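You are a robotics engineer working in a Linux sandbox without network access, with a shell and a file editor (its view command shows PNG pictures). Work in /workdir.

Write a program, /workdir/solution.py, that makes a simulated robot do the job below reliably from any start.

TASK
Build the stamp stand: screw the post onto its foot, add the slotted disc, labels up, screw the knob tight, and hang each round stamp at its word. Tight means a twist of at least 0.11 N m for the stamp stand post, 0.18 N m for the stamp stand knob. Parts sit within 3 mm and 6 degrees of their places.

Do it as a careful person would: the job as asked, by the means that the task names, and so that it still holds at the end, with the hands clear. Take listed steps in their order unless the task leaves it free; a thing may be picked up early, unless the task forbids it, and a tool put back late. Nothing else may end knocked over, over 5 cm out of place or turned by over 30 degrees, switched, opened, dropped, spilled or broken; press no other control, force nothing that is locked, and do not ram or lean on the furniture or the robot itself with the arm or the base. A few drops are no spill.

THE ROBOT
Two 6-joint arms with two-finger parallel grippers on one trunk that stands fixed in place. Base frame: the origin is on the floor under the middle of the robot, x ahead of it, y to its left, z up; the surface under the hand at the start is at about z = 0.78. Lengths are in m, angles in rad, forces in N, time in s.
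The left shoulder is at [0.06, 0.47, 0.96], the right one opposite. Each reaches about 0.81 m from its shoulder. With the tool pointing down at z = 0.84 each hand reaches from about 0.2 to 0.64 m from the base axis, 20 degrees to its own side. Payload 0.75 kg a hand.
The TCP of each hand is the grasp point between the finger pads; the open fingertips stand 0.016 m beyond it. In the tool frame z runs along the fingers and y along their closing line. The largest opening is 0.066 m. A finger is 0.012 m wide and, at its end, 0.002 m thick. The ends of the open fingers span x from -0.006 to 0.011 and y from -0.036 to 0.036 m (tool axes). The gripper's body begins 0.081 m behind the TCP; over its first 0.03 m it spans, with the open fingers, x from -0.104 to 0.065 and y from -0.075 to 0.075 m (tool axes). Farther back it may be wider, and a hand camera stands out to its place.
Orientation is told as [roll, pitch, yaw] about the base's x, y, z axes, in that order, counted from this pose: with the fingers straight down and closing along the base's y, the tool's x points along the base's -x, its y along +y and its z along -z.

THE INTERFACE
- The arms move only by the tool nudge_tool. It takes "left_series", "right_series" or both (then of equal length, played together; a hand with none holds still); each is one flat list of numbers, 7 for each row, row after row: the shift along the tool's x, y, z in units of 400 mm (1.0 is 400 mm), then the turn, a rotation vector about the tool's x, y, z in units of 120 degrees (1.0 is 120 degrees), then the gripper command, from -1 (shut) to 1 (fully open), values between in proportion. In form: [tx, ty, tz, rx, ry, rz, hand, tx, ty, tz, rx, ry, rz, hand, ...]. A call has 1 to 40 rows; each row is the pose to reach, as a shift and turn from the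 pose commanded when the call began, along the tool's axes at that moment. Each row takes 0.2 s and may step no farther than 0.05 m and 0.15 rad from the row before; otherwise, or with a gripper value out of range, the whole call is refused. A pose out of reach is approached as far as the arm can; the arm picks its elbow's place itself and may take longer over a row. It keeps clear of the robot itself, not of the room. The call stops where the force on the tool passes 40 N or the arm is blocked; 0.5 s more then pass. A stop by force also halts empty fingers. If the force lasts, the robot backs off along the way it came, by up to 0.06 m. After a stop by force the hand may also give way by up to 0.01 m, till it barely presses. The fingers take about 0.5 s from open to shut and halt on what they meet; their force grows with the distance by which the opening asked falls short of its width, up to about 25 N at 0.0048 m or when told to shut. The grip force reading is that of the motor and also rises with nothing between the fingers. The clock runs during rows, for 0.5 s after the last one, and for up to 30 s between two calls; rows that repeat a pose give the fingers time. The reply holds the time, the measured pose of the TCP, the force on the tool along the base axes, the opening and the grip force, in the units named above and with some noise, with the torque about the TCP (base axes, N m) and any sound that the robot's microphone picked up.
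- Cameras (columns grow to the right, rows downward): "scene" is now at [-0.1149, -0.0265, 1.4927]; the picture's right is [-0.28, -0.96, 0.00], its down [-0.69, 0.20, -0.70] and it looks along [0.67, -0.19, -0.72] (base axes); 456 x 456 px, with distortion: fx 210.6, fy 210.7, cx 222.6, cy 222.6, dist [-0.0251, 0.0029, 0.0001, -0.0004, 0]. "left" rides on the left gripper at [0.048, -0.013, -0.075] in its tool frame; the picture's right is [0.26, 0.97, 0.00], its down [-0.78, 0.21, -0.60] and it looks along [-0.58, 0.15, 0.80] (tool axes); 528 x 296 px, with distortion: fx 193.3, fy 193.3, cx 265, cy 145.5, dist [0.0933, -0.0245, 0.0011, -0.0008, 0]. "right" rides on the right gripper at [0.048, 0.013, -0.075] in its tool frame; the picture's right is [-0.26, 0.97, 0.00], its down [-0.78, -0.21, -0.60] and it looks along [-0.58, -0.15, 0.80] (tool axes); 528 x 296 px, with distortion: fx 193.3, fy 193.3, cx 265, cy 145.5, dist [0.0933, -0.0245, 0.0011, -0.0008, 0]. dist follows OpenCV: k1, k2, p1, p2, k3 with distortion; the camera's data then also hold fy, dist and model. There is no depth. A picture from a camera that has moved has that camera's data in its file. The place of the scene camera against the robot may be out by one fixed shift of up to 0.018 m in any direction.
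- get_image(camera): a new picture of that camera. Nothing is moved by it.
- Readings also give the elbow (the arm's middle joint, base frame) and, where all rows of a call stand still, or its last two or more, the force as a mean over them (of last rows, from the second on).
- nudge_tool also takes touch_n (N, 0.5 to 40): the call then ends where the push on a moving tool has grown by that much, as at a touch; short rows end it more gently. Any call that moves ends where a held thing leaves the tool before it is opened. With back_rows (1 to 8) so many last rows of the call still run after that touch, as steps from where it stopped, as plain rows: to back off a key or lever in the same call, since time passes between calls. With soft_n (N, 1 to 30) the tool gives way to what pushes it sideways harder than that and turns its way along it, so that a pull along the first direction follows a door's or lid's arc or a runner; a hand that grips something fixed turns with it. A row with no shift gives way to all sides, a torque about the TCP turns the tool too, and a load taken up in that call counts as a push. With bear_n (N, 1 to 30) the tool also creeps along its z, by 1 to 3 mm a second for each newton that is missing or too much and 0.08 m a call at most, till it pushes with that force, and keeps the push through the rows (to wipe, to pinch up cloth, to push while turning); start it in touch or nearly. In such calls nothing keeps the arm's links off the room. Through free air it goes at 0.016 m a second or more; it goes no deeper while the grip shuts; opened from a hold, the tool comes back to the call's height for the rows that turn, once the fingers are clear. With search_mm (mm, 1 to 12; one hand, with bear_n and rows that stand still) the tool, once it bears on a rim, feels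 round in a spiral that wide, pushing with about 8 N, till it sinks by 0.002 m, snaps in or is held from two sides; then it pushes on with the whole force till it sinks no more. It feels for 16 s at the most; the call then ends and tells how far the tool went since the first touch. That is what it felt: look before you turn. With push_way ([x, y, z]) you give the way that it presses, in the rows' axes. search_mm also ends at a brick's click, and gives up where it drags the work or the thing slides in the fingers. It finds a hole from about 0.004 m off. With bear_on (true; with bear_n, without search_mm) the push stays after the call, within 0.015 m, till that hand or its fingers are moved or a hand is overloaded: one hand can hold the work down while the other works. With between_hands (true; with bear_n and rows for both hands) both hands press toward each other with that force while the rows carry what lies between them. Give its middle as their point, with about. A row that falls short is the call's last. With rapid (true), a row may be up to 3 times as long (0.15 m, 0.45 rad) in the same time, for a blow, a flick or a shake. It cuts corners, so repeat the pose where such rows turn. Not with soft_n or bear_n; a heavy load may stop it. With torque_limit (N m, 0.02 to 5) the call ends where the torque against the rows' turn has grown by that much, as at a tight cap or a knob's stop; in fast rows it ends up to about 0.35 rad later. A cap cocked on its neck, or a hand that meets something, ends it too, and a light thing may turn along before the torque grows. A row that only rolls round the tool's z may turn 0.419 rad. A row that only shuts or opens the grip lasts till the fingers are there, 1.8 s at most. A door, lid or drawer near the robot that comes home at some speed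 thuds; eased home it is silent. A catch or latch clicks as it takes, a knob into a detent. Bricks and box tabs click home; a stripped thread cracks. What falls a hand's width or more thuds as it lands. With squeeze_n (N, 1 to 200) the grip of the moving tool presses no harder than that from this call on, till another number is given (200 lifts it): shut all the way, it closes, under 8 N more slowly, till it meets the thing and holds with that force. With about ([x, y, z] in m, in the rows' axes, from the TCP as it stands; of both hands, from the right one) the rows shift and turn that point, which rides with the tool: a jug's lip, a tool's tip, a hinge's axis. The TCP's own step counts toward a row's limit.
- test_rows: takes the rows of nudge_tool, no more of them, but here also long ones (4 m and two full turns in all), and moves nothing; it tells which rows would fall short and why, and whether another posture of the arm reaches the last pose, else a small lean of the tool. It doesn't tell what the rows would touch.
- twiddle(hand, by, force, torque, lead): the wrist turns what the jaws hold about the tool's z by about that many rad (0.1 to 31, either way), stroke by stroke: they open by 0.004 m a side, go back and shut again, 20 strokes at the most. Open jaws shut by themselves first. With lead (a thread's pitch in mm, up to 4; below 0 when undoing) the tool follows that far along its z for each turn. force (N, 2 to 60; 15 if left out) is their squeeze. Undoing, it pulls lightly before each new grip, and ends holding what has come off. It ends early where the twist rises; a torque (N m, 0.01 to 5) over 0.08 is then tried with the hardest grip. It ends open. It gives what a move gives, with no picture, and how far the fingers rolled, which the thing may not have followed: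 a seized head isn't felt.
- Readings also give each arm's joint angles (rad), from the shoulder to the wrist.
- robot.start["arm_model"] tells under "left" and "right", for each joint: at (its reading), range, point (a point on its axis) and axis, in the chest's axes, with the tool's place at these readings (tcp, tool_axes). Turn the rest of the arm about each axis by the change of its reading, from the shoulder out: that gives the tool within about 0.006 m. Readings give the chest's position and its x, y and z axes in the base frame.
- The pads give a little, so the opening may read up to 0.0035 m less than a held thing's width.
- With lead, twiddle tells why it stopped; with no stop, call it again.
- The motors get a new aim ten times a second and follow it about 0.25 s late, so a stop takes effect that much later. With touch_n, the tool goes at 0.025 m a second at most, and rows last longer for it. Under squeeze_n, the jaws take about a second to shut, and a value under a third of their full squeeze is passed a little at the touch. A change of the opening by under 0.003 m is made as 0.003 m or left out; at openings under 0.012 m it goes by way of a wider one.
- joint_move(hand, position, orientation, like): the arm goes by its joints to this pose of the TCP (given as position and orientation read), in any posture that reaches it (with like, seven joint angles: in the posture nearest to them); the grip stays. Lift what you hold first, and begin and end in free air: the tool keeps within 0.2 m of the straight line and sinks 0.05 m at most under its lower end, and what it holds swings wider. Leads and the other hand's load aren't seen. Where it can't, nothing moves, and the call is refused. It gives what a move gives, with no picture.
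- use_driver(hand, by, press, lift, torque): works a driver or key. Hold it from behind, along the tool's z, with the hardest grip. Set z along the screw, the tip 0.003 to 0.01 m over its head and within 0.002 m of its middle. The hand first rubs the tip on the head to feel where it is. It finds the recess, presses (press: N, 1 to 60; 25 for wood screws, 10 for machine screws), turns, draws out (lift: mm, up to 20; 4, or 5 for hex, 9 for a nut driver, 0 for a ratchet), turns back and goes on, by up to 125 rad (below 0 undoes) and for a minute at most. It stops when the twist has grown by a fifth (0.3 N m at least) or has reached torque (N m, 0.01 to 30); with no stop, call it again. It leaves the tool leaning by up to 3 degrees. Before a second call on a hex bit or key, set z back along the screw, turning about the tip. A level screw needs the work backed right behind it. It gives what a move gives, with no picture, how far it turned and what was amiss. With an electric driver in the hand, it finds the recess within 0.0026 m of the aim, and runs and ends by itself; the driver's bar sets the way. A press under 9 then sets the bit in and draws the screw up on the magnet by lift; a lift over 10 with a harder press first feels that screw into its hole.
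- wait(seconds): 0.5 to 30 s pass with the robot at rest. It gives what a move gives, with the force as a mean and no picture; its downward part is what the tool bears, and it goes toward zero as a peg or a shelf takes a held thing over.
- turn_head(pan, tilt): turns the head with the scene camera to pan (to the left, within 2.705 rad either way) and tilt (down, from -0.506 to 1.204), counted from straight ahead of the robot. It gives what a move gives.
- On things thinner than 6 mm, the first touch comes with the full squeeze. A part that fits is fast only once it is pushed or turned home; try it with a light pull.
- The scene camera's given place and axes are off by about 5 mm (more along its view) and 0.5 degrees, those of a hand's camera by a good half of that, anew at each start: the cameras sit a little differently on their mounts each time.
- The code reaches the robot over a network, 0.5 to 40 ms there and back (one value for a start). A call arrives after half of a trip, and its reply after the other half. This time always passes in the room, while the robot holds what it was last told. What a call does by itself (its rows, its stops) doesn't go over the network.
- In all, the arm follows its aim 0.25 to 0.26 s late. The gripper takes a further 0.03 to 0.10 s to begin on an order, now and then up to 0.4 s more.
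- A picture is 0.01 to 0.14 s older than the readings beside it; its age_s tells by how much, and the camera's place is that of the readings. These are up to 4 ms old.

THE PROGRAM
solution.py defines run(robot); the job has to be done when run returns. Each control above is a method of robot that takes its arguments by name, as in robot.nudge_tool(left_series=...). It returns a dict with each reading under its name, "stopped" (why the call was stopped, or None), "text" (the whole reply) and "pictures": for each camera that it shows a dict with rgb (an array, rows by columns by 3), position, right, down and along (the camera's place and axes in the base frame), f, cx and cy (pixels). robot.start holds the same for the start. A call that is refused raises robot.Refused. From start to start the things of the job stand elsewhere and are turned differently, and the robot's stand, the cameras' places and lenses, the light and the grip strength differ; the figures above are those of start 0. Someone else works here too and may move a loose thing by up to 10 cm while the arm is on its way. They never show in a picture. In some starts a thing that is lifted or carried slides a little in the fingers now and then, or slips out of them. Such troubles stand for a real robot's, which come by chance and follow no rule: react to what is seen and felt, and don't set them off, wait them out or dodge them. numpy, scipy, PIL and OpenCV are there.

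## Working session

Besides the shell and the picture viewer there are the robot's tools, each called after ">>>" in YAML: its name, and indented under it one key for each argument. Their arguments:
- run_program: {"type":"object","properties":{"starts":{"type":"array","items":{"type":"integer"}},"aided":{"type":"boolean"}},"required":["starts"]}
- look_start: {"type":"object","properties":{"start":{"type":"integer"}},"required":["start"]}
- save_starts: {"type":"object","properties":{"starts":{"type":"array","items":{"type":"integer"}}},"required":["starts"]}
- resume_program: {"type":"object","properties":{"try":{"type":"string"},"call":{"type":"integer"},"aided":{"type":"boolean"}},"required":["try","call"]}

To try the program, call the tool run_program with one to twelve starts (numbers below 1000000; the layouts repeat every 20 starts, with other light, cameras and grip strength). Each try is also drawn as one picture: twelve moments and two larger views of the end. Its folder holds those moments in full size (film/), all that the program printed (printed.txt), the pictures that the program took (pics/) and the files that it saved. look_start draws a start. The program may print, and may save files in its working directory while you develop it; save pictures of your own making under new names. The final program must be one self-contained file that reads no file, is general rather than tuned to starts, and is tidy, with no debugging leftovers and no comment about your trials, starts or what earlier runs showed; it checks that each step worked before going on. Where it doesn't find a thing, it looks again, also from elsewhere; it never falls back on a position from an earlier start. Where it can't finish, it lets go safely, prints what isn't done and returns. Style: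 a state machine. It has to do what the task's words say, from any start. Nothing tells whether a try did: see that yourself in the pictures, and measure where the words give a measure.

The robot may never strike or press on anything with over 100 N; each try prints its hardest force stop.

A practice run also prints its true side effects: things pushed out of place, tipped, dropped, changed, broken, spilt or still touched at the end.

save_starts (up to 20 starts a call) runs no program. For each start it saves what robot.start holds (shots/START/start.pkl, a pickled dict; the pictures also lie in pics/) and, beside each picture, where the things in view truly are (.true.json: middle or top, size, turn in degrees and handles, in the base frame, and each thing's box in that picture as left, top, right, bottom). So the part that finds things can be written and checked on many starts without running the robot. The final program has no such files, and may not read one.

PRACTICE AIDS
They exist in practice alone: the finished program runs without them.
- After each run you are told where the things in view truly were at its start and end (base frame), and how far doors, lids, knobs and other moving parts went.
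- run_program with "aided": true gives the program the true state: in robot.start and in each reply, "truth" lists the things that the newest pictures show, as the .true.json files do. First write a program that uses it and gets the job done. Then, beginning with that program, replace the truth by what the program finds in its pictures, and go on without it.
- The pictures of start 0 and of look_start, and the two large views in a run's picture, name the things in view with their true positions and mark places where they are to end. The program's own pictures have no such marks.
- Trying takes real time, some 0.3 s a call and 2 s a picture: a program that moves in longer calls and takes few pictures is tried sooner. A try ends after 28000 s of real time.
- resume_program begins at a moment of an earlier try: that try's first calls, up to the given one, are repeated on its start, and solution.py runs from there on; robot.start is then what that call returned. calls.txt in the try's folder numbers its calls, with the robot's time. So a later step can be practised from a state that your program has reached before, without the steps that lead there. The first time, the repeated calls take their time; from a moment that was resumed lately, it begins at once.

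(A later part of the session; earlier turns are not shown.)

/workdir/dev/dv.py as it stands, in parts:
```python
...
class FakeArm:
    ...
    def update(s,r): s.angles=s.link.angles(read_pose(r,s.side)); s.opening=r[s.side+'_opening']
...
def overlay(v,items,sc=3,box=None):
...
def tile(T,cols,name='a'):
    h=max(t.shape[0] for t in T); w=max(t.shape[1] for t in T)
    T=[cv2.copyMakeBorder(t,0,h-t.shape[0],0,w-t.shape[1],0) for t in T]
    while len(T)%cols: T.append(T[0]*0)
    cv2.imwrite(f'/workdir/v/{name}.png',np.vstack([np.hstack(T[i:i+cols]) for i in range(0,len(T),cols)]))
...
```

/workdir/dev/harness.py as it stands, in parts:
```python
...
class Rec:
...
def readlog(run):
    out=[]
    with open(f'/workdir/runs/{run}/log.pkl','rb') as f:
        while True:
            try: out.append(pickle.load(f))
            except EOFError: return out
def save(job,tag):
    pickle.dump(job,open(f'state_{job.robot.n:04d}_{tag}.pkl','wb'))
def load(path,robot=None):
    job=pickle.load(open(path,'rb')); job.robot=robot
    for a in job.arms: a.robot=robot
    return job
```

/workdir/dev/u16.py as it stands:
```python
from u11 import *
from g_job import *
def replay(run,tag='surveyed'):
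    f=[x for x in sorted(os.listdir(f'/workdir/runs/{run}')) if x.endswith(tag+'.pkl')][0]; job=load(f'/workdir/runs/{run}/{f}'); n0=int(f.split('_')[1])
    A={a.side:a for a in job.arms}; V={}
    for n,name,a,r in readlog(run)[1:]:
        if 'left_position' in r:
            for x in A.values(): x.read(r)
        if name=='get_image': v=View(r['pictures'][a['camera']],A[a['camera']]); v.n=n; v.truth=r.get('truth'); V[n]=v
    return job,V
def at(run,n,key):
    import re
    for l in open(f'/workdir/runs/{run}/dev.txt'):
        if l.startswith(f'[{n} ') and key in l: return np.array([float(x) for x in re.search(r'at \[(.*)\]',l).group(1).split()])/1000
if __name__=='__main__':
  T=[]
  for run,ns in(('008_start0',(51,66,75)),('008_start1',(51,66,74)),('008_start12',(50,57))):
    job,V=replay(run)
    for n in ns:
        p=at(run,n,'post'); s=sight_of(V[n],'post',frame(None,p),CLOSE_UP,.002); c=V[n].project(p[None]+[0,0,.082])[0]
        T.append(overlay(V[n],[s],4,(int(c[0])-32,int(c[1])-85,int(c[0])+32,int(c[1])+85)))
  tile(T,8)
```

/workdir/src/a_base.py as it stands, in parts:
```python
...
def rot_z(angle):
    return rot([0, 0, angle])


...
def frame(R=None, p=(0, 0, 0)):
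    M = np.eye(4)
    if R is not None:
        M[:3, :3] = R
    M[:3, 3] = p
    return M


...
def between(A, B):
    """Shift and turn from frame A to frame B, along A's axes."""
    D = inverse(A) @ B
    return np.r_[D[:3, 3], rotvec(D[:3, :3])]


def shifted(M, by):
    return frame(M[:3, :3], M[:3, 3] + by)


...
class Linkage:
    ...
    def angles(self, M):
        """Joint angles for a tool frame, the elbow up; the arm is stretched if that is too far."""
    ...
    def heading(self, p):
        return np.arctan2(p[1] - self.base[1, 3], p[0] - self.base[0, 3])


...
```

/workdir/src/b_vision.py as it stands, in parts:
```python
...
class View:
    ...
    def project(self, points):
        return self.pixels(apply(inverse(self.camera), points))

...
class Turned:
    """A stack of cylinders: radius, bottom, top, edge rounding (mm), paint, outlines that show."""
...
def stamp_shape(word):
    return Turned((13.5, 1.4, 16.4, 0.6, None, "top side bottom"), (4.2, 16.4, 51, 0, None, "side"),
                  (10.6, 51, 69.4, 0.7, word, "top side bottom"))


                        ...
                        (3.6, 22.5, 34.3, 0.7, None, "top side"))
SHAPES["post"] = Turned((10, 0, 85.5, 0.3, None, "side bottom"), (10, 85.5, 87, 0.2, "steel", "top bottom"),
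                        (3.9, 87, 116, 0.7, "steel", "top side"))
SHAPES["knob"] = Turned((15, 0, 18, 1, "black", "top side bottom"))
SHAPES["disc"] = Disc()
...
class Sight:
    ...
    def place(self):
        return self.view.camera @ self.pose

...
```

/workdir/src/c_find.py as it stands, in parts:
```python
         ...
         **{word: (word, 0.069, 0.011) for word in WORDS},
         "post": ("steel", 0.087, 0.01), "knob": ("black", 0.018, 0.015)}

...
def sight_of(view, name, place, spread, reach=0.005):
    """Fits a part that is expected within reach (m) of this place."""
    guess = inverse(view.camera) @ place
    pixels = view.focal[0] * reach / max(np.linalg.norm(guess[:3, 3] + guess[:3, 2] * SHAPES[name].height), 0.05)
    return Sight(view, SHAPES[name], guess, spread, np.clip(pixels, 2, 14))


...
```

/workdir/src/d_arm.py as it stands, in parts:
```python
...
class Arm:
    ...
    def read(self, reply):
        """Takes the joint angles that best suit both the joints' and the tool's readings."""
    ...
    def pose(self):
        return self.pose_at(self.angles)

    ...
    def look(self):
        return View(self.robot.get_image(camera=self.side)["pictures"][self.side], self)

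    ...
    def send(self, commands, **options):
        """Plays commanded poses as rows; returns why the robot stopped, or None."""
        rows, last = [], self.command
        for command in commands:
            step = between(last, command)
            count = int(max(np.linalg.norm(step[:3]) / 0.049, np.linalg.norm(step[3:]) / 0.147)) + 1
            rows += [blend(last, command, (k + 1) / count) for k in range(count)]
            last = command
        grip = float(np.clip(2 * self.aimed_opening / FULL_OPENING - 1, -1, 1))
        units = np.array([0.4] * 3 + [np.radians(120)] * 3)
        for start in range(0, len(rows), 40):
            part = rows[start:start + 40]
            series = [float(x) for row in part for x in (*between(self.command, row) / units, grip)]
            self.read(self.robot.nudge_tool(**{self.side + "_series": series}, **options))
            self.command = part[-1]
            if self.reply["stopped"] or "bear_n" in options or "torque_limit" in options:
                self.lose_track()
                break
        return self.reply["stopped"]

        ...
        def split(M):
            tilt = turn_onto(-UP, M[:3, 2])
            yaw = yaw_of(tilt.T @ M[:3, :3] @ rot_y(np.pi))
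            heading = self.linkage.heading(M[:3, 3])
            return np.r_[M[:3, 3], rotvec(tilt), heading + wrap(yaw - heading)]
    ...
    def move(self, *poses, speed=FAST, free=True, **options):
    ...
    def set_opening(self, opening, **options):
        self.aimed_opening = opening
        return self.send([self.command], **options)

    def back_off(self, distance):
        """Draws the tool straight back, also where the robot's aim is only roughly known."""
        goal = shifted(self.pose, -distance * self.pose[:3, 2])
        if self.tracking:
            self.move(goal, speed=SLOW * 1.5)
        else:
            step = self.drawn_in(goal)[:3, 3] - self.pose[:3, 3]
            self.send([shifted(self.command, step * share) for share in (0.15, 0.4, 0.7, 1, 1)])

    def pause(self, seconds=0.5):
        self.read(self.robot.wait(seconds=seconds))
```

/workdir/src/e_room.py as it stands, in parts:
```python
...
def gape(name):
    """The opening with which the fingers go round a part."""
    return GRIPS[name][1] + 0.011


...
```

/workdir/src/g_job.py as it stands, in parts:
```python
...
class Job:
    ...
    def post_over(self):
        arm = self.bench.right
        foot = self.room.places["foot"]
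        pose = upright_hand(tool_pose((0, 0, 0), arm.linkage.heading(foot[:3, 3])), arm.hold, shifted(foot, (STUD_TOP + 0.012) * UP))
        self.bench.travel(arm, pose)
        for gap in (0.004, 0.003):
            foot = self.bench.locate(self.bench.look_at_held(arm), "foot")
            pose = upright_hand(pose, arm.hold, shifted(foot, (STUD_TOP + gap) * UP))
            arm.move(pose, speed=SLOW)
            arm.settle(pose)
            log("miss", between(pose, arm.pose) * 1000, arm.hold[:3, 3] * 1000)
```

View /workdir/v/a.png

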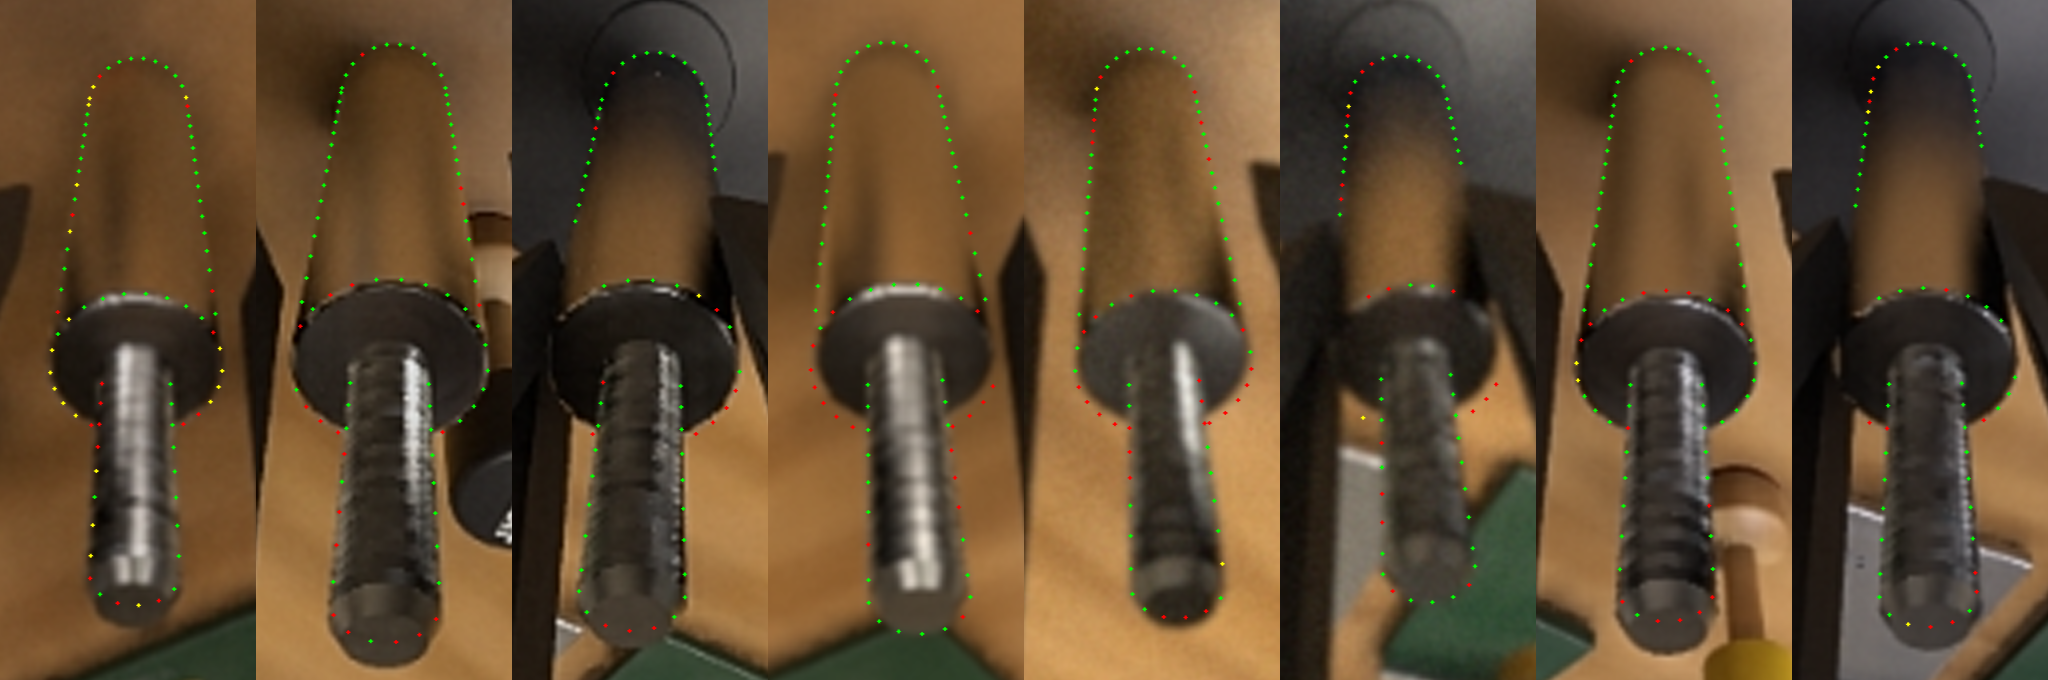

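```bash
cd /workdir/dev; cat > u17.py <<'E'
from u16 import *
D=[]
for run,ns in(('008_start0',(49,51,61,64,66,75)),('008_start1',(49,51,61,64,66,74)),('008_start12',(48,50,57))):
    job,V=replay(run)
    for n in ns:
        p=at(run,n,'post'); st=p[2]<.79
        if st: p[2]=.78
        D.append((V[n],p,st))
def mk(p): return Turned((p[0],0,p[1],p[2],None,"top side bottom"),(p[3],p[1],116,p[4],"steel","top side"))
def ev(p,full=False):
    SHAPES['post']=mk(p); S=[sight_of(v,'post',frame(None,q),CLOSE_UP,.003) for v,q,st in D]
    if full: return S
    return np.mean([(s.hits*np.exp(-(s.misses/.5)**2)).mean() for s in S])
p=np.array([10,84,.7,3.8,1.8]); best=ev(p); print(best)
for step in(1,.5,.25):
  for rep in range(2):
    for i,sc in enumerate((.3,1,.6,.2,.8)):
        for sg in(-1,1):
            q=p.copy(); q[i]+=sg*step*sc
            if q[i]<0: continue
            e=ev(q)
            if e>best: best,p=e,q
    print(p,best)
S=ev(p,True); print([(round(s.support,2),round((s.place[2,3]-q[2])*1000,1)) for s,(v,q,st) in zip(S,D)])
T=[]
for s,(v,q,st) in list(zip(S,D))[1::2]:
    c=v.project(q[None]+[0,0,.082])[0]; T.append(overlay(v,[s],3,(int(c[0])-32,int(c[1])-85,int(c[0])+32,int(c[1])+85)))
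tile(T,7)
E
rm -f ../v/a.png; python3 u17.py
```

```text
0.5114001893699368
[10.  84.   0.1  4.   1.8] 0.5476299949013741
[10.  84.   0.1  4.   1.8] 0.5476299949013741
[ 9.85 84.    0.1   3.9   2.2 ] 0.5643698241866968
[ 9.85 84.    0.1   3.9   2.6 ] 0.56687627461805
[ 9.85 84.    0.25  3.9   2.4 ] 0.575805152399023
[ 9.85 84.    0.25  3.9   2.4 ] 0.575805152399023
[(np.float32(0.59), np.float64(-0.6)), (np.float32(0.75), np.float64(0.3)), (np.float32(0.65), np.float64(0.2)), (np.float32(0.84), np.float64(-0.5)), (np.float32(0.92), np.float64(-0.2)), (np.float32(0.71), np.float64(0.4)), (np.float32(0.55), np.float64(-0.8)), (np.float32(0.76), np.float64(0.4)), (np.float32(0.59), np.float64(-0.1)), (np.float32(0.8), np.float64(-1.1)), (np.float32(0.77), np.float64(-1.7)), (np.float32(0.77), np.float64(0.8)), (np.float32(0.83), np.float64(0.1)), (np.float32(0.93), np.float64(1.2)), (np.float32(0.88), np.float64(1.8))]
```

View /workdir/v/a.png

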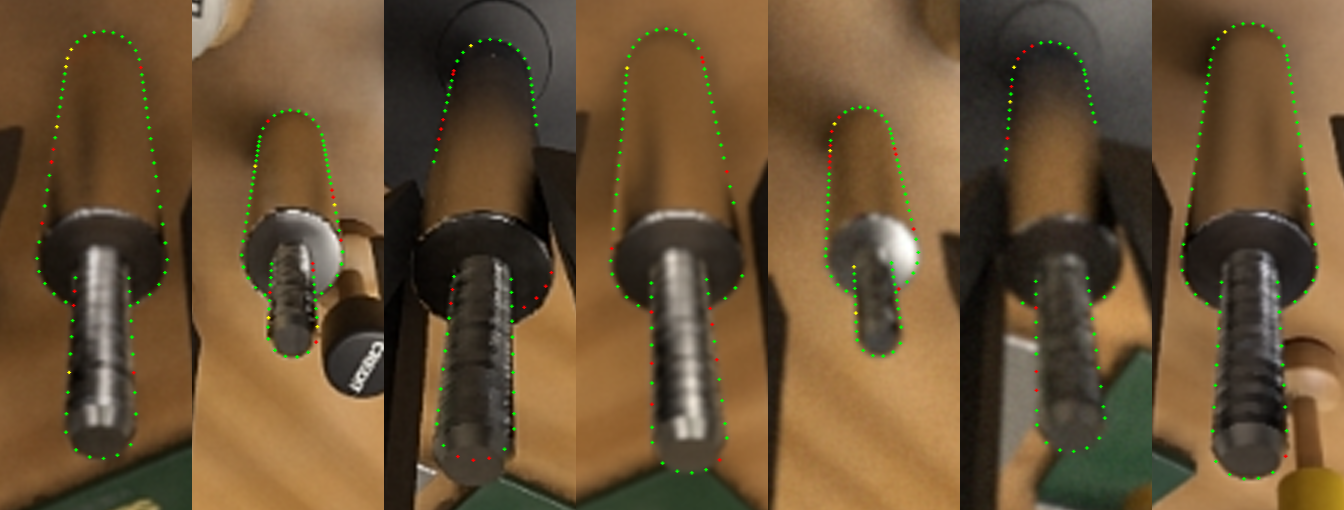

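```bash
cd /workdir; python3 - <<'E'
s=open('src/b_vision.py').read()
a=s.index('SHAPES["post"]'); b=s.index('SHAPES["knob"]')
s=s[:a]+'SHAPES["post"] = Turned((9.9, 0, 84, 0.3, None, "top side bottom"), (3.9, 84, 116, 2.3, "steel", "top side"))\n'+s[b:]
open('src/b_vision.py','w').write(s)
s=open('src/c_find.py').read()
s=s.replace('("steel", 0.087, 0.01)','("steel", 0.084, 0.01)')
open('src/c_find.py','w').write(s)
E
cat >> dev/harness.py <<'E'
def resume(robot,run,n):
    import devlog,glob
    robot=Rec(robot,n); devlog.STATE.update(f=open('dev.txt','w'),robot=robot)
    job=load(glob.glob(f'/workdir/runs/{run}/state_{n:04d}_*.pkl')[0],robot)
    return robot,job
def tr(robot,*names):
    return '; '.join('%s %s y%s t%s'%(n,t['centre'],t['yaw'],t['tilt']) for n in names for k,t in robot.truth.items() if n in k)
E
cat > solution.py <<'E'
import sys; sys.path.insert(0,'/workdir/dev')
from harness import *
from g_job import *
def run(robot):
    robot,job=resume(robot,'008_start12',59); a=job.bench.right; P=a.pose
    def show(tag,look=True):
        if look: a.look()
        r=a.reply; print(tag,robot.n,robot.t,'|',r['stopped'],'|',(between(P,a.pose)*1000).round(1),r['right_ft_force'],r['right_moment'],a.opening,tr(robot,'foot','stand post'))
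        print('   ',[l for l in r['text'].split('\n') if not l.startswith(('left','right_','chest','head','time'))])
    show('start')
    a.send([a.command]*3,bear_n=6,search_mm=3); show('search')
    for by in (3,6,12,31,31):
        a.read(robot.twiddle(hand='right',by=by,lead=1.25,torque=0.13)); show('tw%d'%by)
        if a.reply['stopped']: break
E
```

```text
(no output)
```

>>> resume_program:
  try: "008_start12"
  call: 59
  aided: true

```text
start 12: the program ran to its end; ended at 441 s after 13 calls; force stops 0; side effects: none; picture: runs/009_start12/film.png
truly, at the start (base frame, m): stamp stand foot middle [0.366, -0.201, 0.797], turned 107.0 degrees; slotted disc middle [0.363, -0.493, 0.79], turned -138.0 degrees; void stamp middle [0.401, -0.077, 0.814], turned 22.0 degrees; rush stamp middle [0.388, -0.323, 0.814], turned -73.0 degrees; due stamp middle [0.43, 0.07, 0.814], turned -51.0 degrees; posted stamp middle [0.284, -0.326, 0.814], turned -89.0 degrees; sent stamp middle [0.42, -0.023, 0.814], turned -84.0 degrees; copy stamp middle [0.454, -0.34, 0.814], turned -102.0 degrees; audit stamp middle [0.303, 0.082, 0.814], turned -27.0 degrees; draft stamp middle [0.329, -0.323, 0.814], turned -84.0 degrees; final stamp middle [0.251, -0.033, 0.814], turned -99.0 degrees; credit stamp middle [0.3, -0.024, 0.814], turned 13.0 degrees; stamp stand post middle [0.358, -0.019, 0.838], turned -91.0 degrees; stamp stand knob middle [0.43, 0.193, 0.789], turned -11.0 degrees; seal embosser lever middle [0.609, 0.01, 0.899], turned to -0.0 degrees (shut 0.0, open 50.0); seal embosser middle [0.595, 0.01, 0.824], turned -90.0 degrees
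truly, at the end (base frame, m): stamp stand foot middle [0.373, -0.193, 0.797], turned 108.0 degrees; slotted disc middle [0.363, -0.493, 0.79], turned -138.0 degrees; void stamp middle [0.401, -0.077, 0.814], turned 22.0 degrees; rush stamp middle [0.388, -0.323, 0.814], turned -73.0 degrees; due stamp middle [0.43, 0.07, 0.814], turned -51.0 degrees; posted stamp middle [0.284, -0.326, 0.814], turned -89.0 degrees; sent stamp middle [0.42, -0.023, 0.814], turned -84.0 degrees; copy stamp middle [0.454, -0.34, 0.814], turned -102.0 degrees; audit stamp middle [0.303, 0.082, 0.814], turned -27.0 degrees; draft stamp middle [0.329, -0.323, 0.814], turned -84.0 degrees; final stamp middle [0.251, -0.033, 0.814], turned -99.0 degrees; credit stamp middle [0.3, -0.024, 0.814], turned 13.0 degrees; stamp stand post middle [0.373, -0.193, 0.861], turned -44.0 degrees; stamp stand knob middle [0.43, 0.193, 0.789], turned -11.0 degrees; rubber stamp middle [0.54, -0.34, 0.817], turned -90.0 degrees; badge slot punch middle [0.6, -0.14, 0.811], turned -90.0 degrees
truly, parts that move: seal embosser lever turns from 0 (shut) to 50 (open) degrees: -0 at the start, -0 to -0 on the way, -0 at the end; postal scale tare key slides from 0 (shut) to 2 (open) mm: -0 at the start, -0 to -0 on the way, -0 at the end; badge slot punch lever turns from 0 (shut) to 50 (open) degrees: -0 at the start, -0 to -0 on the way, -0 at the end
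start 60 0 | None | [0. 0. 0. 0. 0. 0.] [-0.1, 0.3, -2.1] [-0.04, 0.12, 0.02] 0.0189 foot [0.366, -0.201, 0.797] y107.0 t0; stand post [0.365, -0.202, 0.878] y-106.0 t0
    ["right joints allow a turn about the tool's z of: [2.967, -2.967]"]
search 62 126.7 | None | [ -2.9   1.2  10.1   1.  -23.4   0.8] [-5.6, -6.7, 5.0] [-0.06, -0.22, 0.05] 0.0189 foot [0.366, -0.201, 0.797] y107.0 t0; stand post [0.367, -0.198, 0.872] y-108.0 t1
    ["right joints allow a turn about the tool's z of: [2.967, -2.967]", 'the right tool went since the first touch: [-0.0012, 0.0, -0.0038]']
tw3 64 142.1 | None | [  -3.1    2.8   13.3  -19.5   -1.1 2091.9] [0.1, -0.3, 0.3] [-0.17, 0.13, 0.08] 0.0312 foot [0.366, -0.201, 0.797] y107.0 t0; stand post [0.366, -0.201, 0.865] y79.0 t0
    ['fingers rolled: 3.002', 'strokes: 3']
tw6 66 233.5 | None | [  -7.3   -0.9   26.5  -31.8    9.8 2505.6] [-2.1, -1.3, 1.1] [-0.01, 0.05, -0.03] 0.0657 foot [0.369, -0.198, 0.797] y108.0 t0; stand post [0.369, -0.198, 0.864] y87.0 t0
    ['fingers rolled: 5.48', 'strokes: 5']
tw12 68 305.6 | None | [  -9.7   -0.5   14.2  -27.9   16.6 2651.6] [-2.4, -0.8, 2.2] [-0.14, 0.15, -0.01] 0.0657 foot [0.371, -0.196, 0.797] y108.0 t0; stand post [0.371, -0.196, 0.863] y139.0 t0
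    ['fingers rolled: 5.411', 'strokes: 5']
tw31 70 368.1 | None | [ -13.5    0.1   29.6  -40.7   29.5 2647.4] [1.9, 1.4, 1.1] [-0.09, 0.05, 0.04] 0.0657 foot [0.373, -0.193, 0.797] y108.0 t0; stand post [0.373, -0.193, 0.862] y-40.0 t0
    ['fingers rolled: 3.159', 'strokes: 3']
tw31 72 440.6 | None | [ -14.     1.8   42.2  -21.3   50.5 2824.8] [-1.8, -2.1, 2.5] [-0.02, -0.07, 0.01] 0.066 foot [0.373, -0.193, 0.797] y108.0 t0; stand post [0.373, -0.193, 0.861] y-44.0 t0
    ['fingers rolled: 6.301', 'strokes: 4']
```

```bash
cd /workdir; python3 - <<'E'
import sys; sys.path.insert(0,'dev')
from harness import *
for n,name,a,r in readlog('009_start12')[1:]:
    if name!='get_image':
        print(n,name,{k:v for k,v in a.items() if 'series' not in k}); print('   ',[l for l in r['text'].split('\n') if not l.startswith(('left','chest','head'))]); print('   ',[k for k in r if not k.startswith(('left','right_','chest','head'))])
E
ls runs/009_start12 runs/009_start12/pics runs/009_start12/film; rm -f v/a.png; python3 -c "
import cv2,numpy as np,glob
T=[cv2.imread(f) for f in sorted(glob.glob('runs/009_start12/pics/*right.png'))[-6:]]
cv2.imwrite('v/a.png',np.vstack([np.hstack(T[i:i+2]) for i in (0,2,4)]))"
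```

```text
61 nudge_tool {'bear_n': 6, 'search_mm': 3}
    ['time_s: 126.7', 'right_position: [0.3652, -0.1985, 0.8885]', 'right_orientation: [0.04, -0.03, 0.672]', 'right_ft_force: [-5.6, -6.7, 5.0]', 'right_mean force: [0.29, -0.48, 7.84]', 'right_moment: [-0.06, -0.22, 0.05]', 'right_opening: 0.0189', 'right_finger_force: 22.0', 'right_joint angles: [0.709, 0.276, 0.0, 1.798, 0.044, 1.038, 0.014]', 'right_elbow: [0.1661, -0.379, 1.2317]', "right joints allow a turn about the tool's z of: [2.967, -2.967]", 'the right tool went since the first touch: [-0.0012, 0.0, -0.0038]']
    ['stopped', 'text', 'time_s', "right joints allow a turn about the tool's z of", 'the right tool went since the first touch', 'truth', 'pictures']
63 twiddle {'hand': 'right', 'by': 3, 'lead': 1.25, 'torque': 0.13}
    ['time_s: 142.1', 'right_position: [0.3643, -0.1972, 0.8852]', 'right_orientation: [-0.005, 0.051, -1.419]', 'right_ft_force: [0.1, -0.3, 0.3]', 'right_mean force: [-0.95, -0.84, 0.08]', 'right_moment: [-0.17, 0.13, 0.08]', 'right_opening: 0.0312', 'right_finger_force: 0.1', 'right_joint angles: [0.709, 0.286, 0.0, 1.792, 0.054, 1.04, 2.1]', 'right_elbow: [0.1681, -0.378, 1.2311]', 'fingers rolled: 3.002', 'strokes: 3']
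    ['stopped', 'text', 'time_s', 'fingers rolled', 'strokes', 'truth', 'pictures']
65 twiddle {'hand': 'right', 'by': 6, 'lead': 1.25, 'torque': 0.13}
    ['time_s: 233.5', 'right_position: [0.37, -0.1972, 0.8722]', 'right_orientation: [-0.026, 0.054, -1.835]', 'right_ft_force: [-2.1, -1.3, 1.1]', 'right_mean force: [-1.15, -1.17, 1.73]', 'right_moment: [-0.01, 0.05, -0.03]', 'right_opening: 0.0657', 'right_finger_force: 0.1', 'right_joint angles: [0.696, 0.318, 0.0, 1.796, 0.063, 1.0, 2.496]', 'right_elbow: [0.1749, -0.3742, 1.226]', 'fingers rolled: 5.48', 'strokes: 5']
    ['stopped', 'text', 'time_s', 'fingers rolled', 'strokes', 'truth', 'pictures']
67 twiddle {'hand': 'right', 'by': 12, 'lead': 1.25, 'torque': 0.13}
    ['time_s: 305.6', 'right_position: [0.3715, -0.1953, 0.8845]', 'right_orientation: [-0.038, 0.047, -1.979]', 'right_ft_force: [-2.4, -0.8, 2.2]', 'right_mean force: [-2.68, -1.63, 1.01]', 'right_moment: [-0.14, 0.15, -0.01]', 'right_opening: 0.0657', 'right_finger_force: 0.0', 'right_joint angles: [0.696, 0.305, 0.0, 1.766, 0.065, 1.045, 2.642]', 'right_elbow: [0.1729, -0.3759, 1.228]', 'fingers rolled: 5.411', 'strokes: 5']
    ['stopped', 'text', 'time_s', 'fingers rolled', 'strokes', 'truth', 'pictures']
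69 twiddle {'hand': 'right', 'by': 31, 'lead': 1.25, 'torque': 0.13}
    ['time_s: 368.1', 'right_position: [0.3742, -0.1923, 0.8693]', 'right_orientation: [-0.044, 0.058, -1.978]', 'right_ft_force: [1.9, 1.4, 1.1]', 'right_mean force: [2.42, 2.0, 2.08]', 'right_moment: [-0.09, 0.05, 0.04]', 'right_opening: 0.0657', 'right_finger_force: 0.0', 'right_joint angles: [0.691, 0.339, 0.0, 1.775, 0.079, 0.998, 2.625]', 'right_elbow: [0.1802, -0.371, 1.223]', 'fingers rolled: 3.159', 'strokes: 3']
    ['stopped', 'text', 'time_s', 'fingers rolled', 'strokes', 'truth', 'pictures']
71 twiddle {'hand': 'right', 'by': 31, 'lead': 1.25, 'torque': 0.13}
    ['time_s: 440.6', 'right_position: [0.3737, -0.1908, 0.8567]', 'right_orientation: [-0.066, 0.038, -2.155]', 'right_ft_force: [-1.8, -2.1, 2.5]', 'right_mean force: [-1.52, -1.35, 1.55]', 'right_moment: [-0.02, -0.07, 0.01]', 'right_opening: 0.066', 'right_finger_force: 0.0', 'right_joint angles: [0.693, 0.37, 0.0, 1.773, 0.091, 0.983, 2.796]', 'right_elbow: [0.1859, -0.365, 1.2181]', 'fingers rolled: 6.301', 'strokes: 4']
    ['stopped', 'text', 'time_s', 'fingers rolled', 'strokes', 'truth', 'pictures']
runs/009_start12:
calls.txt
dev.txt
film
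film.png
log.pkl
pics
printed.txt
solution.py

runs/009_start12/film:
00_0s.png
01_11s.png
02_25s.png
03_38s.png
04_50s.png
05_62s.png
06_68s.png
07_100s.png
08_127s.png
09_233s.png
10_368s.png
11_441s.png

runs/009_start12/pics:
075_right.json
075_right.png
078_right.json
078_right.png
081_right.json
081_right.png
084_right.json
084_right.png
087_right.json
087_right.png
090_right.json
090_right.png
093_right.json
093_right.png
```

View /workdir/v/a.png

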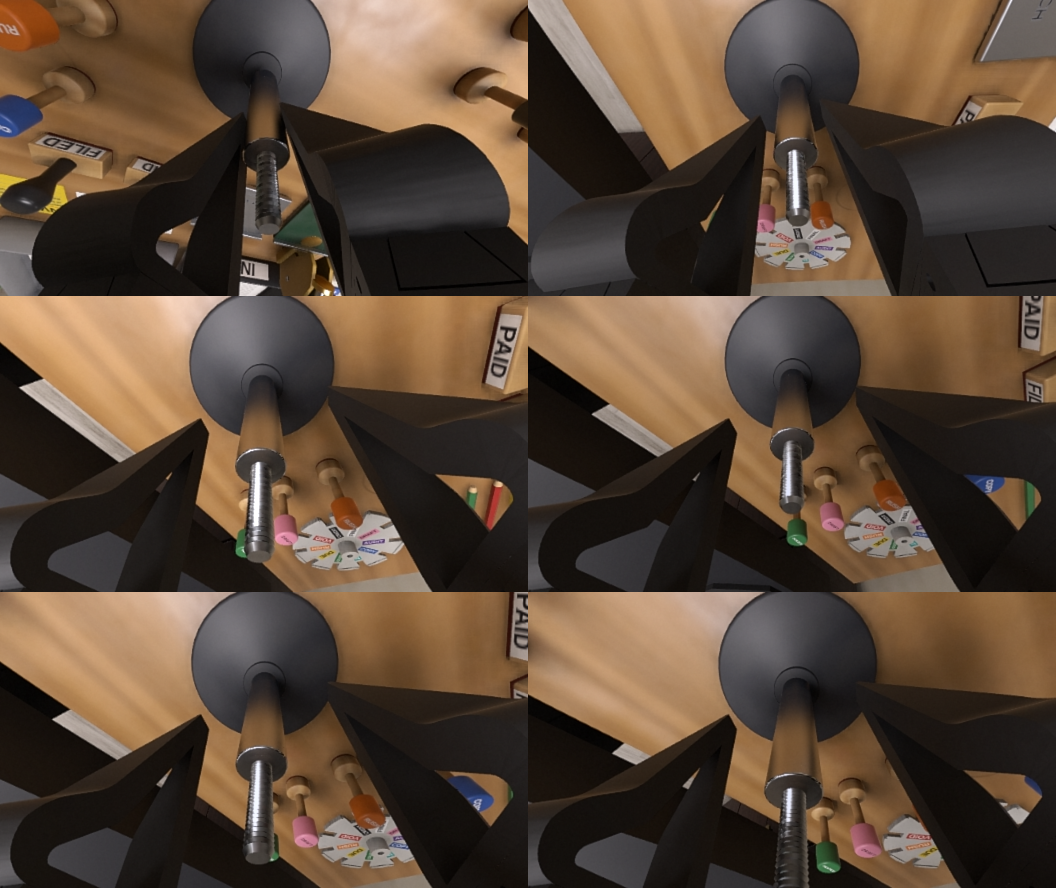

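```bash
cd /workdir; python3 - <<'E'
s=open('src/d_arm.py').read()
s=s.replace('''    def back_off(''','''    def roll(self, angle, step=0.41, **options):
        """Rolls the tool about its own axis, by step rad a row at most; returns why it stopped."""
        count = int(abs(angle) / step) + 1
        return self.play([self.command @ frame(rot_z(angle * (k + 1) / count)) for k in range(count)], **options)

    def back_off(''')
s=s.replace('''            last = command
        grip =''','''            last = command
        return self.play(rows, **options)

    def play(self, rows, **options):
        grip =''')
s=s.replace('''if self.reply["stopped"] or "bear_n" in options or "torque_limit" in options:''','''if self.reply["stopped"] or "bear_n" in options:''')
open('src/d_arm.py','w').write(s)
s=open('src/g_job.py').read()
s=s.replace('arm.linkage.heading(foot[:3, 3]))','arm.linkage.heading(foot[:3, 3]) + 2.6)')
open('src/g_job.py','w').write(s)
E
cat > solution.py <<'E'
import sys; sys.path.insert(0,'/workdir/dev')
from harness import *
from g_job import *
def run(robot):
    p=robot.start['right_position']; 
    run,n=[(r,n) for r,n in(('008_start12',51),('008_start0',69),('008_start1',70)) for f in os.listdir('/workdir/runs/'+r) if f.endswith('post.pkl') for n in [int(f.split('_')[1])] if np.allclose(load(f'/workdir/runs/{r}/{f}').bench.right.reply['right_position'],p,atol=.002)][0]
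    robot,job=resume(robot,run,n); a=job.bench.right
    a.hold[2,3]-=.001
    job.post_over(); P=a.pose; save(job,'over')
    def show(tag,look=False):
        if look: a.look()
        r=a.reply; print(tag,robot.n,robot.t,'|',r['stopped'],'|',((a.pose-P)[:3,3]*1000).round(1),'q6 %.3f lag %.0f'%(a.angles[5],1000*between(a.nominal.pose(a.angles),a.command)[5]),r['right_ft_force'],r['right_moment'][2],a.opening,tr(robot,'foot','stand post'),[l for l in r['text'].split('\n') if not l.startswith(('left','right','chest','head','time'))])
    show('start',True)
    for d in(4,7,10,12):
        a.move(shifted(P,-d/1000*UP),speed=.02,free=False); show('down%d'%d)
    for k in range(7):
        st=a.roll(2.7-a.angles[5],torque_limit=0.1); show('stroke',k==0)
        if st: break
        a.set_opening(gape('post')); a.roll(-5.4); show('back'); a.set_opening(0)
    save(job,'seated')
    for k in range(10):
        if a.angles[5]>2.7: a.set_opening(gape('post')); a.roll(-3); a.set_opening(0)
        a.roll(.03); show('tight')
E
ls runs/008*/state*post*
```

```text
runs/008_start0/state_0069_post.pkl
runs/008_start1/state_0070_post.pkl
runs/008_start12/state_0052_post.pkl
```

>>> resume_program:
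  try: "008_start12"
  call: 52
  aided: true

```text
start 12: the program ran to its end; ended at 166 s after 44 calls; force stops 0; side effects: ss post is still touched; picture: runs/010_start12/film.png
truly, at the start (base frame, m): stamp stand foot middle [0.366, -0.201, 0.797], turned 107.0 degrees; slotted disc middle [0.363, -0.493, 0.79], turned -138.0 degrees; void stamp middle [0.401, -0.077, 0.814], turned 22.0 degrees; rush stamp middle [0.388, -0.323, 0.814], turned -73.0 degrees; due stamp middle [0.43, 0.07, 0.814], turned -51.0 degrees; posted stamp middle [0.284, -0.326, 0.814], turned -89.0 degrees; sent stamp middle [0.42, -0.023, 0.814], turned -84.0 degrees; copy stamp middle [0.454, -0.34, 0.814], turned -102.0 degrees; audit stamp middle [0.303, 0.082, 0.814], turned -27.0 degrees; draft stamp middle [0.329, -0.323, 0.814], turned -84.0 degrees; final stamp middle [0.251, -0.033, 0.814], turned -99.0 degrees; credit stamp middle [0.3, -0.024, 0.814], turned 13.0 degrees; stamp stand post middle [0.358, -0.019, 0.838], turned -91.0 degrees; stamp stand knob middle [0.43, 0.193, 0.789], turned -11.0 degrees; seal embosser lever middle [0.609, 0.01, 0.899], turned to -0.0 degrees (shut 0.0, open 50.0); seal embosser middle [0.595, 0.01, 0.824], turned -90.0 degrees
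truly, at the end (base frame, m): stamp stand foot middle [0.367, -0.201, 0.797], turned 101.0 degrees; slotted disc middle [0.363, -0.493, 0.79], turned -138.0 degrees; void stamp middle [0.401, -0.077, 0.814], turned 22.0 degrees; rush stamp middle [0.388, -0.323, 0.814], turned -73.0 degrees; due stamp middle [0.43, 0.07, 0.814], turned -51.0 degrees; posted stamp middle [0.284, -0.326, 0.814], turned -89.0 degrees; sent stamp middle [0.42, -0.023, 0.814], turned -84.0 degrees; copy stamp middle [0.454, -0.34, 0.814], turned -102.0 degrees; audit stamp middle [0.303, 0.082, 0.814], turned -27.0 degrees; draft stamp middle [0.329, -0.323, 0.814], turned -84.0 degrees; final stamp middle [0.251, -0.033, 0.814], turned -99.0 degrees; credit stamp middle [0.3, -0.024, 0.814], turned 13.0 degrees; stamp stand post middle [0.367, -0.201, 0.86], turned 44.0 degrees; stamp stand knob middle [0.43, 0.193, 0.789], turned -11.0 degrees; rubber stamp middle [0.54, -0.34, 0.817], turned -90.0 degrees; badge slot punch lever middle [0.619, -0.14, 0.893], turned to -0.0 degrees (shut 0.0, open 50.0)
truly, parts that move: seal embosser lever turns from 0 (shut) to 50 (open) degrees: -0 at the start, -0 to -0 on the way, -0 at the end; postal scale tare key slides from 0 (shut) to 2 (open) mm: -0 at the start, -0 to -0 on the way, -0 at the end; badge slot punch lever turns from 0 (shut) to 50 (open) degrees: -0 at the start, -0 to -0 on the way, -0 at the end
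0.201, 0.862] y-157.0 t0 []
stroke 82 150.7 | None | [ -0.3  -1.3 -12.7] q6 2.683 lag 13 [-0.9, -2.9, -0.6] 0.07 0.0189 foot [0.366, -0.201, 0.797] y102.0 t0; stand post [0.366, -0.201, 0.861] y-105.0 t0 []
back 84 155.1 | None | [  0.    0.2 -11.7] q6 -2.698 lag -2 [0.2, 1.0, -0.3] 0.01 0.0309 foot [0.367, -0.201, 0.797] y102.0 t0; stand post [0.367, -0.201, 0.861] y-105.0 t0 []
stroke 86 158.9 | stopped in row 12 (right hand): the torque grew by the amount asked; the commanded pose is now the measured one | [ -0.7  -0.5 -12.4] q6 1.162 lag -0 [-0.9, 0.1, 7.7] -0.17 0.0192 foot [0.367, -0.201, 0.797] y101.0 t0; stand post [0.367, -0.201, 0.86] y51.0 t0 ['stopped in row 12 (right hand): the torque grew by the amount asked; the commanded pose is now the measured one']
tight 87 159.6 | None | [ -0.9  -0.7 -12.4] q6 1.148 lag 44 [-0.5, 1.1, 0.3] 0.09 0.0192 foot [0.367, -0.201, 0.797] y101.0 t0; stand post [0.367, -0.201, 0.86] y52.0 t0 []
tight 88 160.4 | None | [ -0.9  -0.7 -12.4] q6 1.171 lag 51 [2.6, 1.7, 1.2] 0.12 0.0192 foot [0.367, -0.201, 0.797] y101.0 t0; stand post [0.367, -0.201, 0.86] y51.0 t0 []
tight 89 161.1 | None | [ -0.9  -0.7 -12.4] q6 1.201 lag 51 [1.3, 1.7, 0.3] 0.2 0.0192 foot [0.367, -0.201, 0.797] y101.0 t0; stand post [0.367, -0.201, 0.86] y50.0 t0 []
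tight 90 161.8 | None | [ -0.9  -0.6 -12.5] q6 1.230 lag 53 [1.7, 1.7, 2.0] 0.16 0.0192 foot [0.367, -0.201, 0.797] y101.0 t0; stand post [0.367, -0.201, 0.86] y50.0 t0 []
tight 91 162.5 | None | [ -0.8  -0.5 -12.5] q6 1.260 lag 52 [2.5, 1.9, 1.9] 0.16 0.0192 foot [0.367, -0.201, 0.797] y101.0 t0; stand post [0.367, -0.201, 0.86] y49.0 t0 []
tight 92 163.2 | None | [ -0.8  -0.5 -12.5] q6 1.290 lag 52 [1.5, 1.9, 1.5] 0.22 0.0192 foot [0.367, -0.201, 0.797] y101.0 t0; stand post [0.367, -0.201, 0.86] y48.0 t0 []
tight 93 163.9 | None | [ -0.8  -0.6 -12.5] q6 1.318 lag 54 [1.4, 2.3, -0.1] 0.23 0.0192 foot [0.367, -0.201, 0.797] y101.0 t0; stand post [0.367, -0.201, 0.86] y47.0 t0 []
tight 94 164.7 | None | [ -0.8  -0.5 -12.4] q6 1.353 lag 49 [0.9, 2.0, -1.0] 0.22 0.0192 foot [0.367, -0.201, 0.797] y101.0 t0; stand post [0.367, -0.201, 0.86] y46.0 t0 []
tight 95 165.4 | None | [ -0.7  -0.4 -12.5] q6 1.379 lag 54 [2.7, 2.5, 1.8] 0.25 0.0189 foot [0.367, -0.201, 0.797] y101.0 t0; stand post [0.367, -0.201, 0.86] y45.0 t0 []
tight 96 166.1 | None | [ -0.7  -0.5 -12.5] q6 1.405 lag 57 [2.1, 1.8, 2.2] 0.23 0.0189 foot [0.367, -0.201, 0.797] y101.0 t0; stand post [0.367, -0.201, 0.86] y44.0 t0 []
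```

```bash
cd /workdir; cat runs/010_start12/dev.txt; head -14 runs/010_start12/printed.txt | cut -c1-230; python3 - <<'E'
import sys; sys.path.insert(0,'dev')
from harness import *
for n,name,a,r in readlog('010_start12')[-13:]:
    print(n,r['right_moment'],r.get('right_mean force'),r['right_finger_force'],r['right_joint angles'],[k for k in r if not k.startswith(('left','chest','head'))][-7:] if n==86 else '')
E
```

```text
[54 107] held post sup 0.77 n 55 d [-0.2 -0.3  1.1 -7.2 -4.9 -0. ] at [ 362.6 -198.5  829. ]
[54 107] locate foot sup 0.66 n 94 d [-0.   0.1  0.8 -1.  -2.8  0.1] at [ 362.6 -200.1  780.8]
[60 114] miss [-0.21 -0.25 -0.23  0.64 -1.47 -1.41] [-0.46 -0.34 77.41]
[61 114] held post sup 0.88 n 56 d [-0.5  0.2  1.5  3.2  9.5  0.1] at [ 362.7 -200.   820.9]
[61 114] locate foot sup 0.69 n 93 d [-0.  -0.2  0.2  5.7 -1.9 -0.2] at [ 362.6 -200.3  781.1]
[63 116] miss [ 0.44 -0.38 -0.11  2.13  4.2   4.61] [ 0.01 -0.12 75.87]
start 64 116.3 | None | [0. 0. 0.] q6 -2.588 lag 0 [-3.0, -3.8, -1.4] -0.01 0.0189 foot [0.366, -0.201, 0.797] y107.0 t0; stand post [0.367, -0.2, 0.876] y42.0 t0 []
down4 65 117.6 | None | [-0.8 -0.5 -4.8] q6 -2.590 lag 3 [2.0, 0.5, -0.8] 0.0 0.0189 foot [0.366, -0.201, 0.797] y107.0 t0; stand post [0.366, -0.2, 0.871] y42.0 t0 []
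down7 66 119.0 | None | [-0.4 -0.4 -8.3] q6 -2.590 lag 3 [0.0, 0.0, -1.6] -0.03 0.0189 foot [0.366, -0.201, 0.797] y107.0 t0; stand post [0.366, -0.2, 0.867] y42.0 t0 []
down10 67 120.3 | None | [ -0.2  -0.4 -10.4] q6 -2.590 lag 2 [2.6, 0.2, 0.8] 0.0 0.0189 foot [0.366, -0.201, 0.797] y107.0 t0; stand post [0.366, -0.201, 0.865] y43.0 t0 []
down12 68 121.6 | None | [ -0.2  -0.5 -10.3] q6 -2.588 lag 2 [-2.6, -1.3, 4.5] 0.08 0.0189 foot [0.366, -0.201, 0.797] y107.0 t0; stand post [0.366, -0.201, 0.865] y43.0 t0 []
stroke 70 124.7 | None | [ -0.5  -0.7 -11.5] q6 2.686 lag 14 [-1.0, -3.2, -3.1] 0.02 0.0189 foot [0.366, -0.201, 0.797] y107.0 t0; stand post [0.366, -0.201, 0.864] y100.0 t0 []
back 72 128.9 | None | [  0.1   0.2 -11. ] q6 -2.681 lag -17 [0.5, 1.0, -0.8] -0.02 0.0309 foot [0.366, -0.201, 0.797] y107.0 t0; stand post [0.366, -0.201, 0.864] y100.0 t0 []
stroke 74 133.2 | None | [ -0.1  -0.1 -11.7] q6 2.677 lag 17 [-1.8, -2.2, -1.0] 0.1 0.0189 foot [0.367, -0.201, 0.797] y106.0 t0; stand post [0.366, -0.201, 0.863] y152.0 t0 []
back 76 137.6 | None | [ -0.7   0.2 -11.3] q6 -2.702 lag -1 [-1.9, -0.2, -0.8] 0.0 0.0309 foot [0.367, -0.201, 0.797] y106.0 t0; stand post [0.367, -0.201, 0.863] y152.0 t0 []
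stroke 78 142.2 | None | [ -0.6  -1.1 -12.4] q6 2.683 lag 15 [1.1, 2.2, 0.8] 0.06 0.0189 foot [0.366, -0.201, 0.797] y103.0 t0; stand post [0.366, -0.201, 0.862] y-157.0 t0 []
back 80 146.5 | None | [ -0.2  -0.6 -11.9] q6 -2.683 lag -17 [0.9, 0.3, -0.7] 0.02 0.0309 foot [0.366, -0.201, 0.797] y103.0 t0; stand post [0.366, -0.201, 0.862] y-157.0 t0 []
stroke 82 150.7 | None | [ -0.3  -1.3 -12.7] q6 2.683 lag 13 [-0.9, -2.9, -0.6] 0.07 0.0189 foot [0.366, -0.201, 0.797] y102.0 t0; stand post [0.366, -0.201, 0.861] y-105.0 t0 []
back 84 155.1 | None | [  0.    0.2 -11.7] q6 -2.698 lag -2 [0.2, 1.0, -0.3] 0.01 0.0309 foot [0.367, -0.201, 0.797] y102.0 t0; stand post [0.367, -0.201, 0.861] y-105.0 t0 []
stroke 86 158.9 | stopped in row 12 (right hand): the torque grew by the amount asked; the commanded pose is now the measured one | [ -0.7  -0.5 -12.4] q6 1.162 lag -0 [-0.9, 0.1, 7.7] -0.17 0.0192 foot [0.367, -0.201, 0.797] y101
84 [-0.09, 0.02, 0.01] None 0.0 [0.707, 0.295, 0.0, 1.785, 0.044, 1.054, -2.698] 
85 [-0.1, 0.12, -0.02] [0.78, 0.09, -0.26] 21.9 [0.702, 0.295, 0.0, 1.787, 0.045, 1.054, -2.704] 
86 [0.19, -0.04, -0.17] None 21.8 [0.705, 0.295, 0.0, 1.787, 0.045, 1.056, 1.162] ['right_finger_force', 'right_joint angles', 'right_elbow', "right joints allow a turn about the tool's z of", 'stopped in row 12 (right hand)', 'truth', 'pictures']
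87 [0.16, -0.22, 0.09] None 21.7 [0.705, 0.295, 0.0, 1.787, 0.045, 1.058, 1.148] 
88 [0.04, 0.05, 0.12] None 22.2 [0.705, 0.295, 0.0, 1.787, 0.045, 1.058, 1.171] 
89 [-0.06, 0.08, 0.2] None 22.6 [0.705, 0.295, 0.0, 1.787, 0.045, 1.058, 1.201] 
90 [-0.11, 0.13, 0.16] None 21.9 [0.705, 0.295, 0.0, 1.787, 0.045, 1.056, 1.23] 
91 [-0.14, 0.16, 0.16] None 22.4 [0.705, 0.295, 0.0, 1.787, 0.045, 1.056, 1.26] 
92 [-0.1, 0.2, 0.22] None 22.3 [0.705, 0.295, 0.0, 1.787, 0.045, 1.056, 1.29] 
93 [-0.07, 0.08, 0.23] None 21.8 [0.705, 0.295, 0.0, 1.787, 0.045, 1.056, 1.318] 
94 [-0.11, 0.11, 0.22] None 21.8 [0.705, 0.295, 0.0, 1.787, 0.045, 1.056, 1.353] 
95 [-0.11, 0.16, 0.25] None 21.6 [0.705, 0.295, 0.0, 1.787, 0.045, 1.054, 1.379] 
96 [-0.15, 0.16, 0.23] None 21.8 [0.705, 0.295, 0.0, 1.789, 0.045, 1.054, 1.405] 
```

```bash
cd /workdir; ls runs/010_start12/*.pkl; cat > solution.py <<'E'
import sys; sys.path.insert(0,'/workdir/dev')
from harness import *
from g_job import *
def run(robot):
    robot,job=resume(robot,'010_start12',86); a=job.bench.right; robot.n=96; a.read(robot.start); a.command=a.command@frame(rot_z(.3)); P=a.pose
    def show(tag):
        r=a.reply; print(tag,robot.n,'q6 %.1f'%np.degrees(a.angles[5]),r['right_ft_force'][2],r['right_moment'][2],a.opening,[ (t['yaw']) for k,t in robot.truth.items() if 'foot' in k or 'stand post' in k],[l for l in r['text'].split('\n') if not l.startswith(('left','right','chest','head','time'))],r['stopped'])
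    a.look()
    for k in range(12):
        a.roll(.08); show('tight')
    for k in range(3): a.pause(.5); show('wait')
    a.set_opening(gape('post')); show('open'); a.roll(-.1); show('free-'); a.roll(.1); show('free+'); a.roll(.1); show('free+'); a.set_opening(0); show('shut')
    for k in range(14):
        a.roll(-.06); show('loosen')
E
```

```text
runs/010_start12/log.pkl
runs/010_start12/state_0063_over.pkl
runs/010_start12/state_0086_seated.pkl
```

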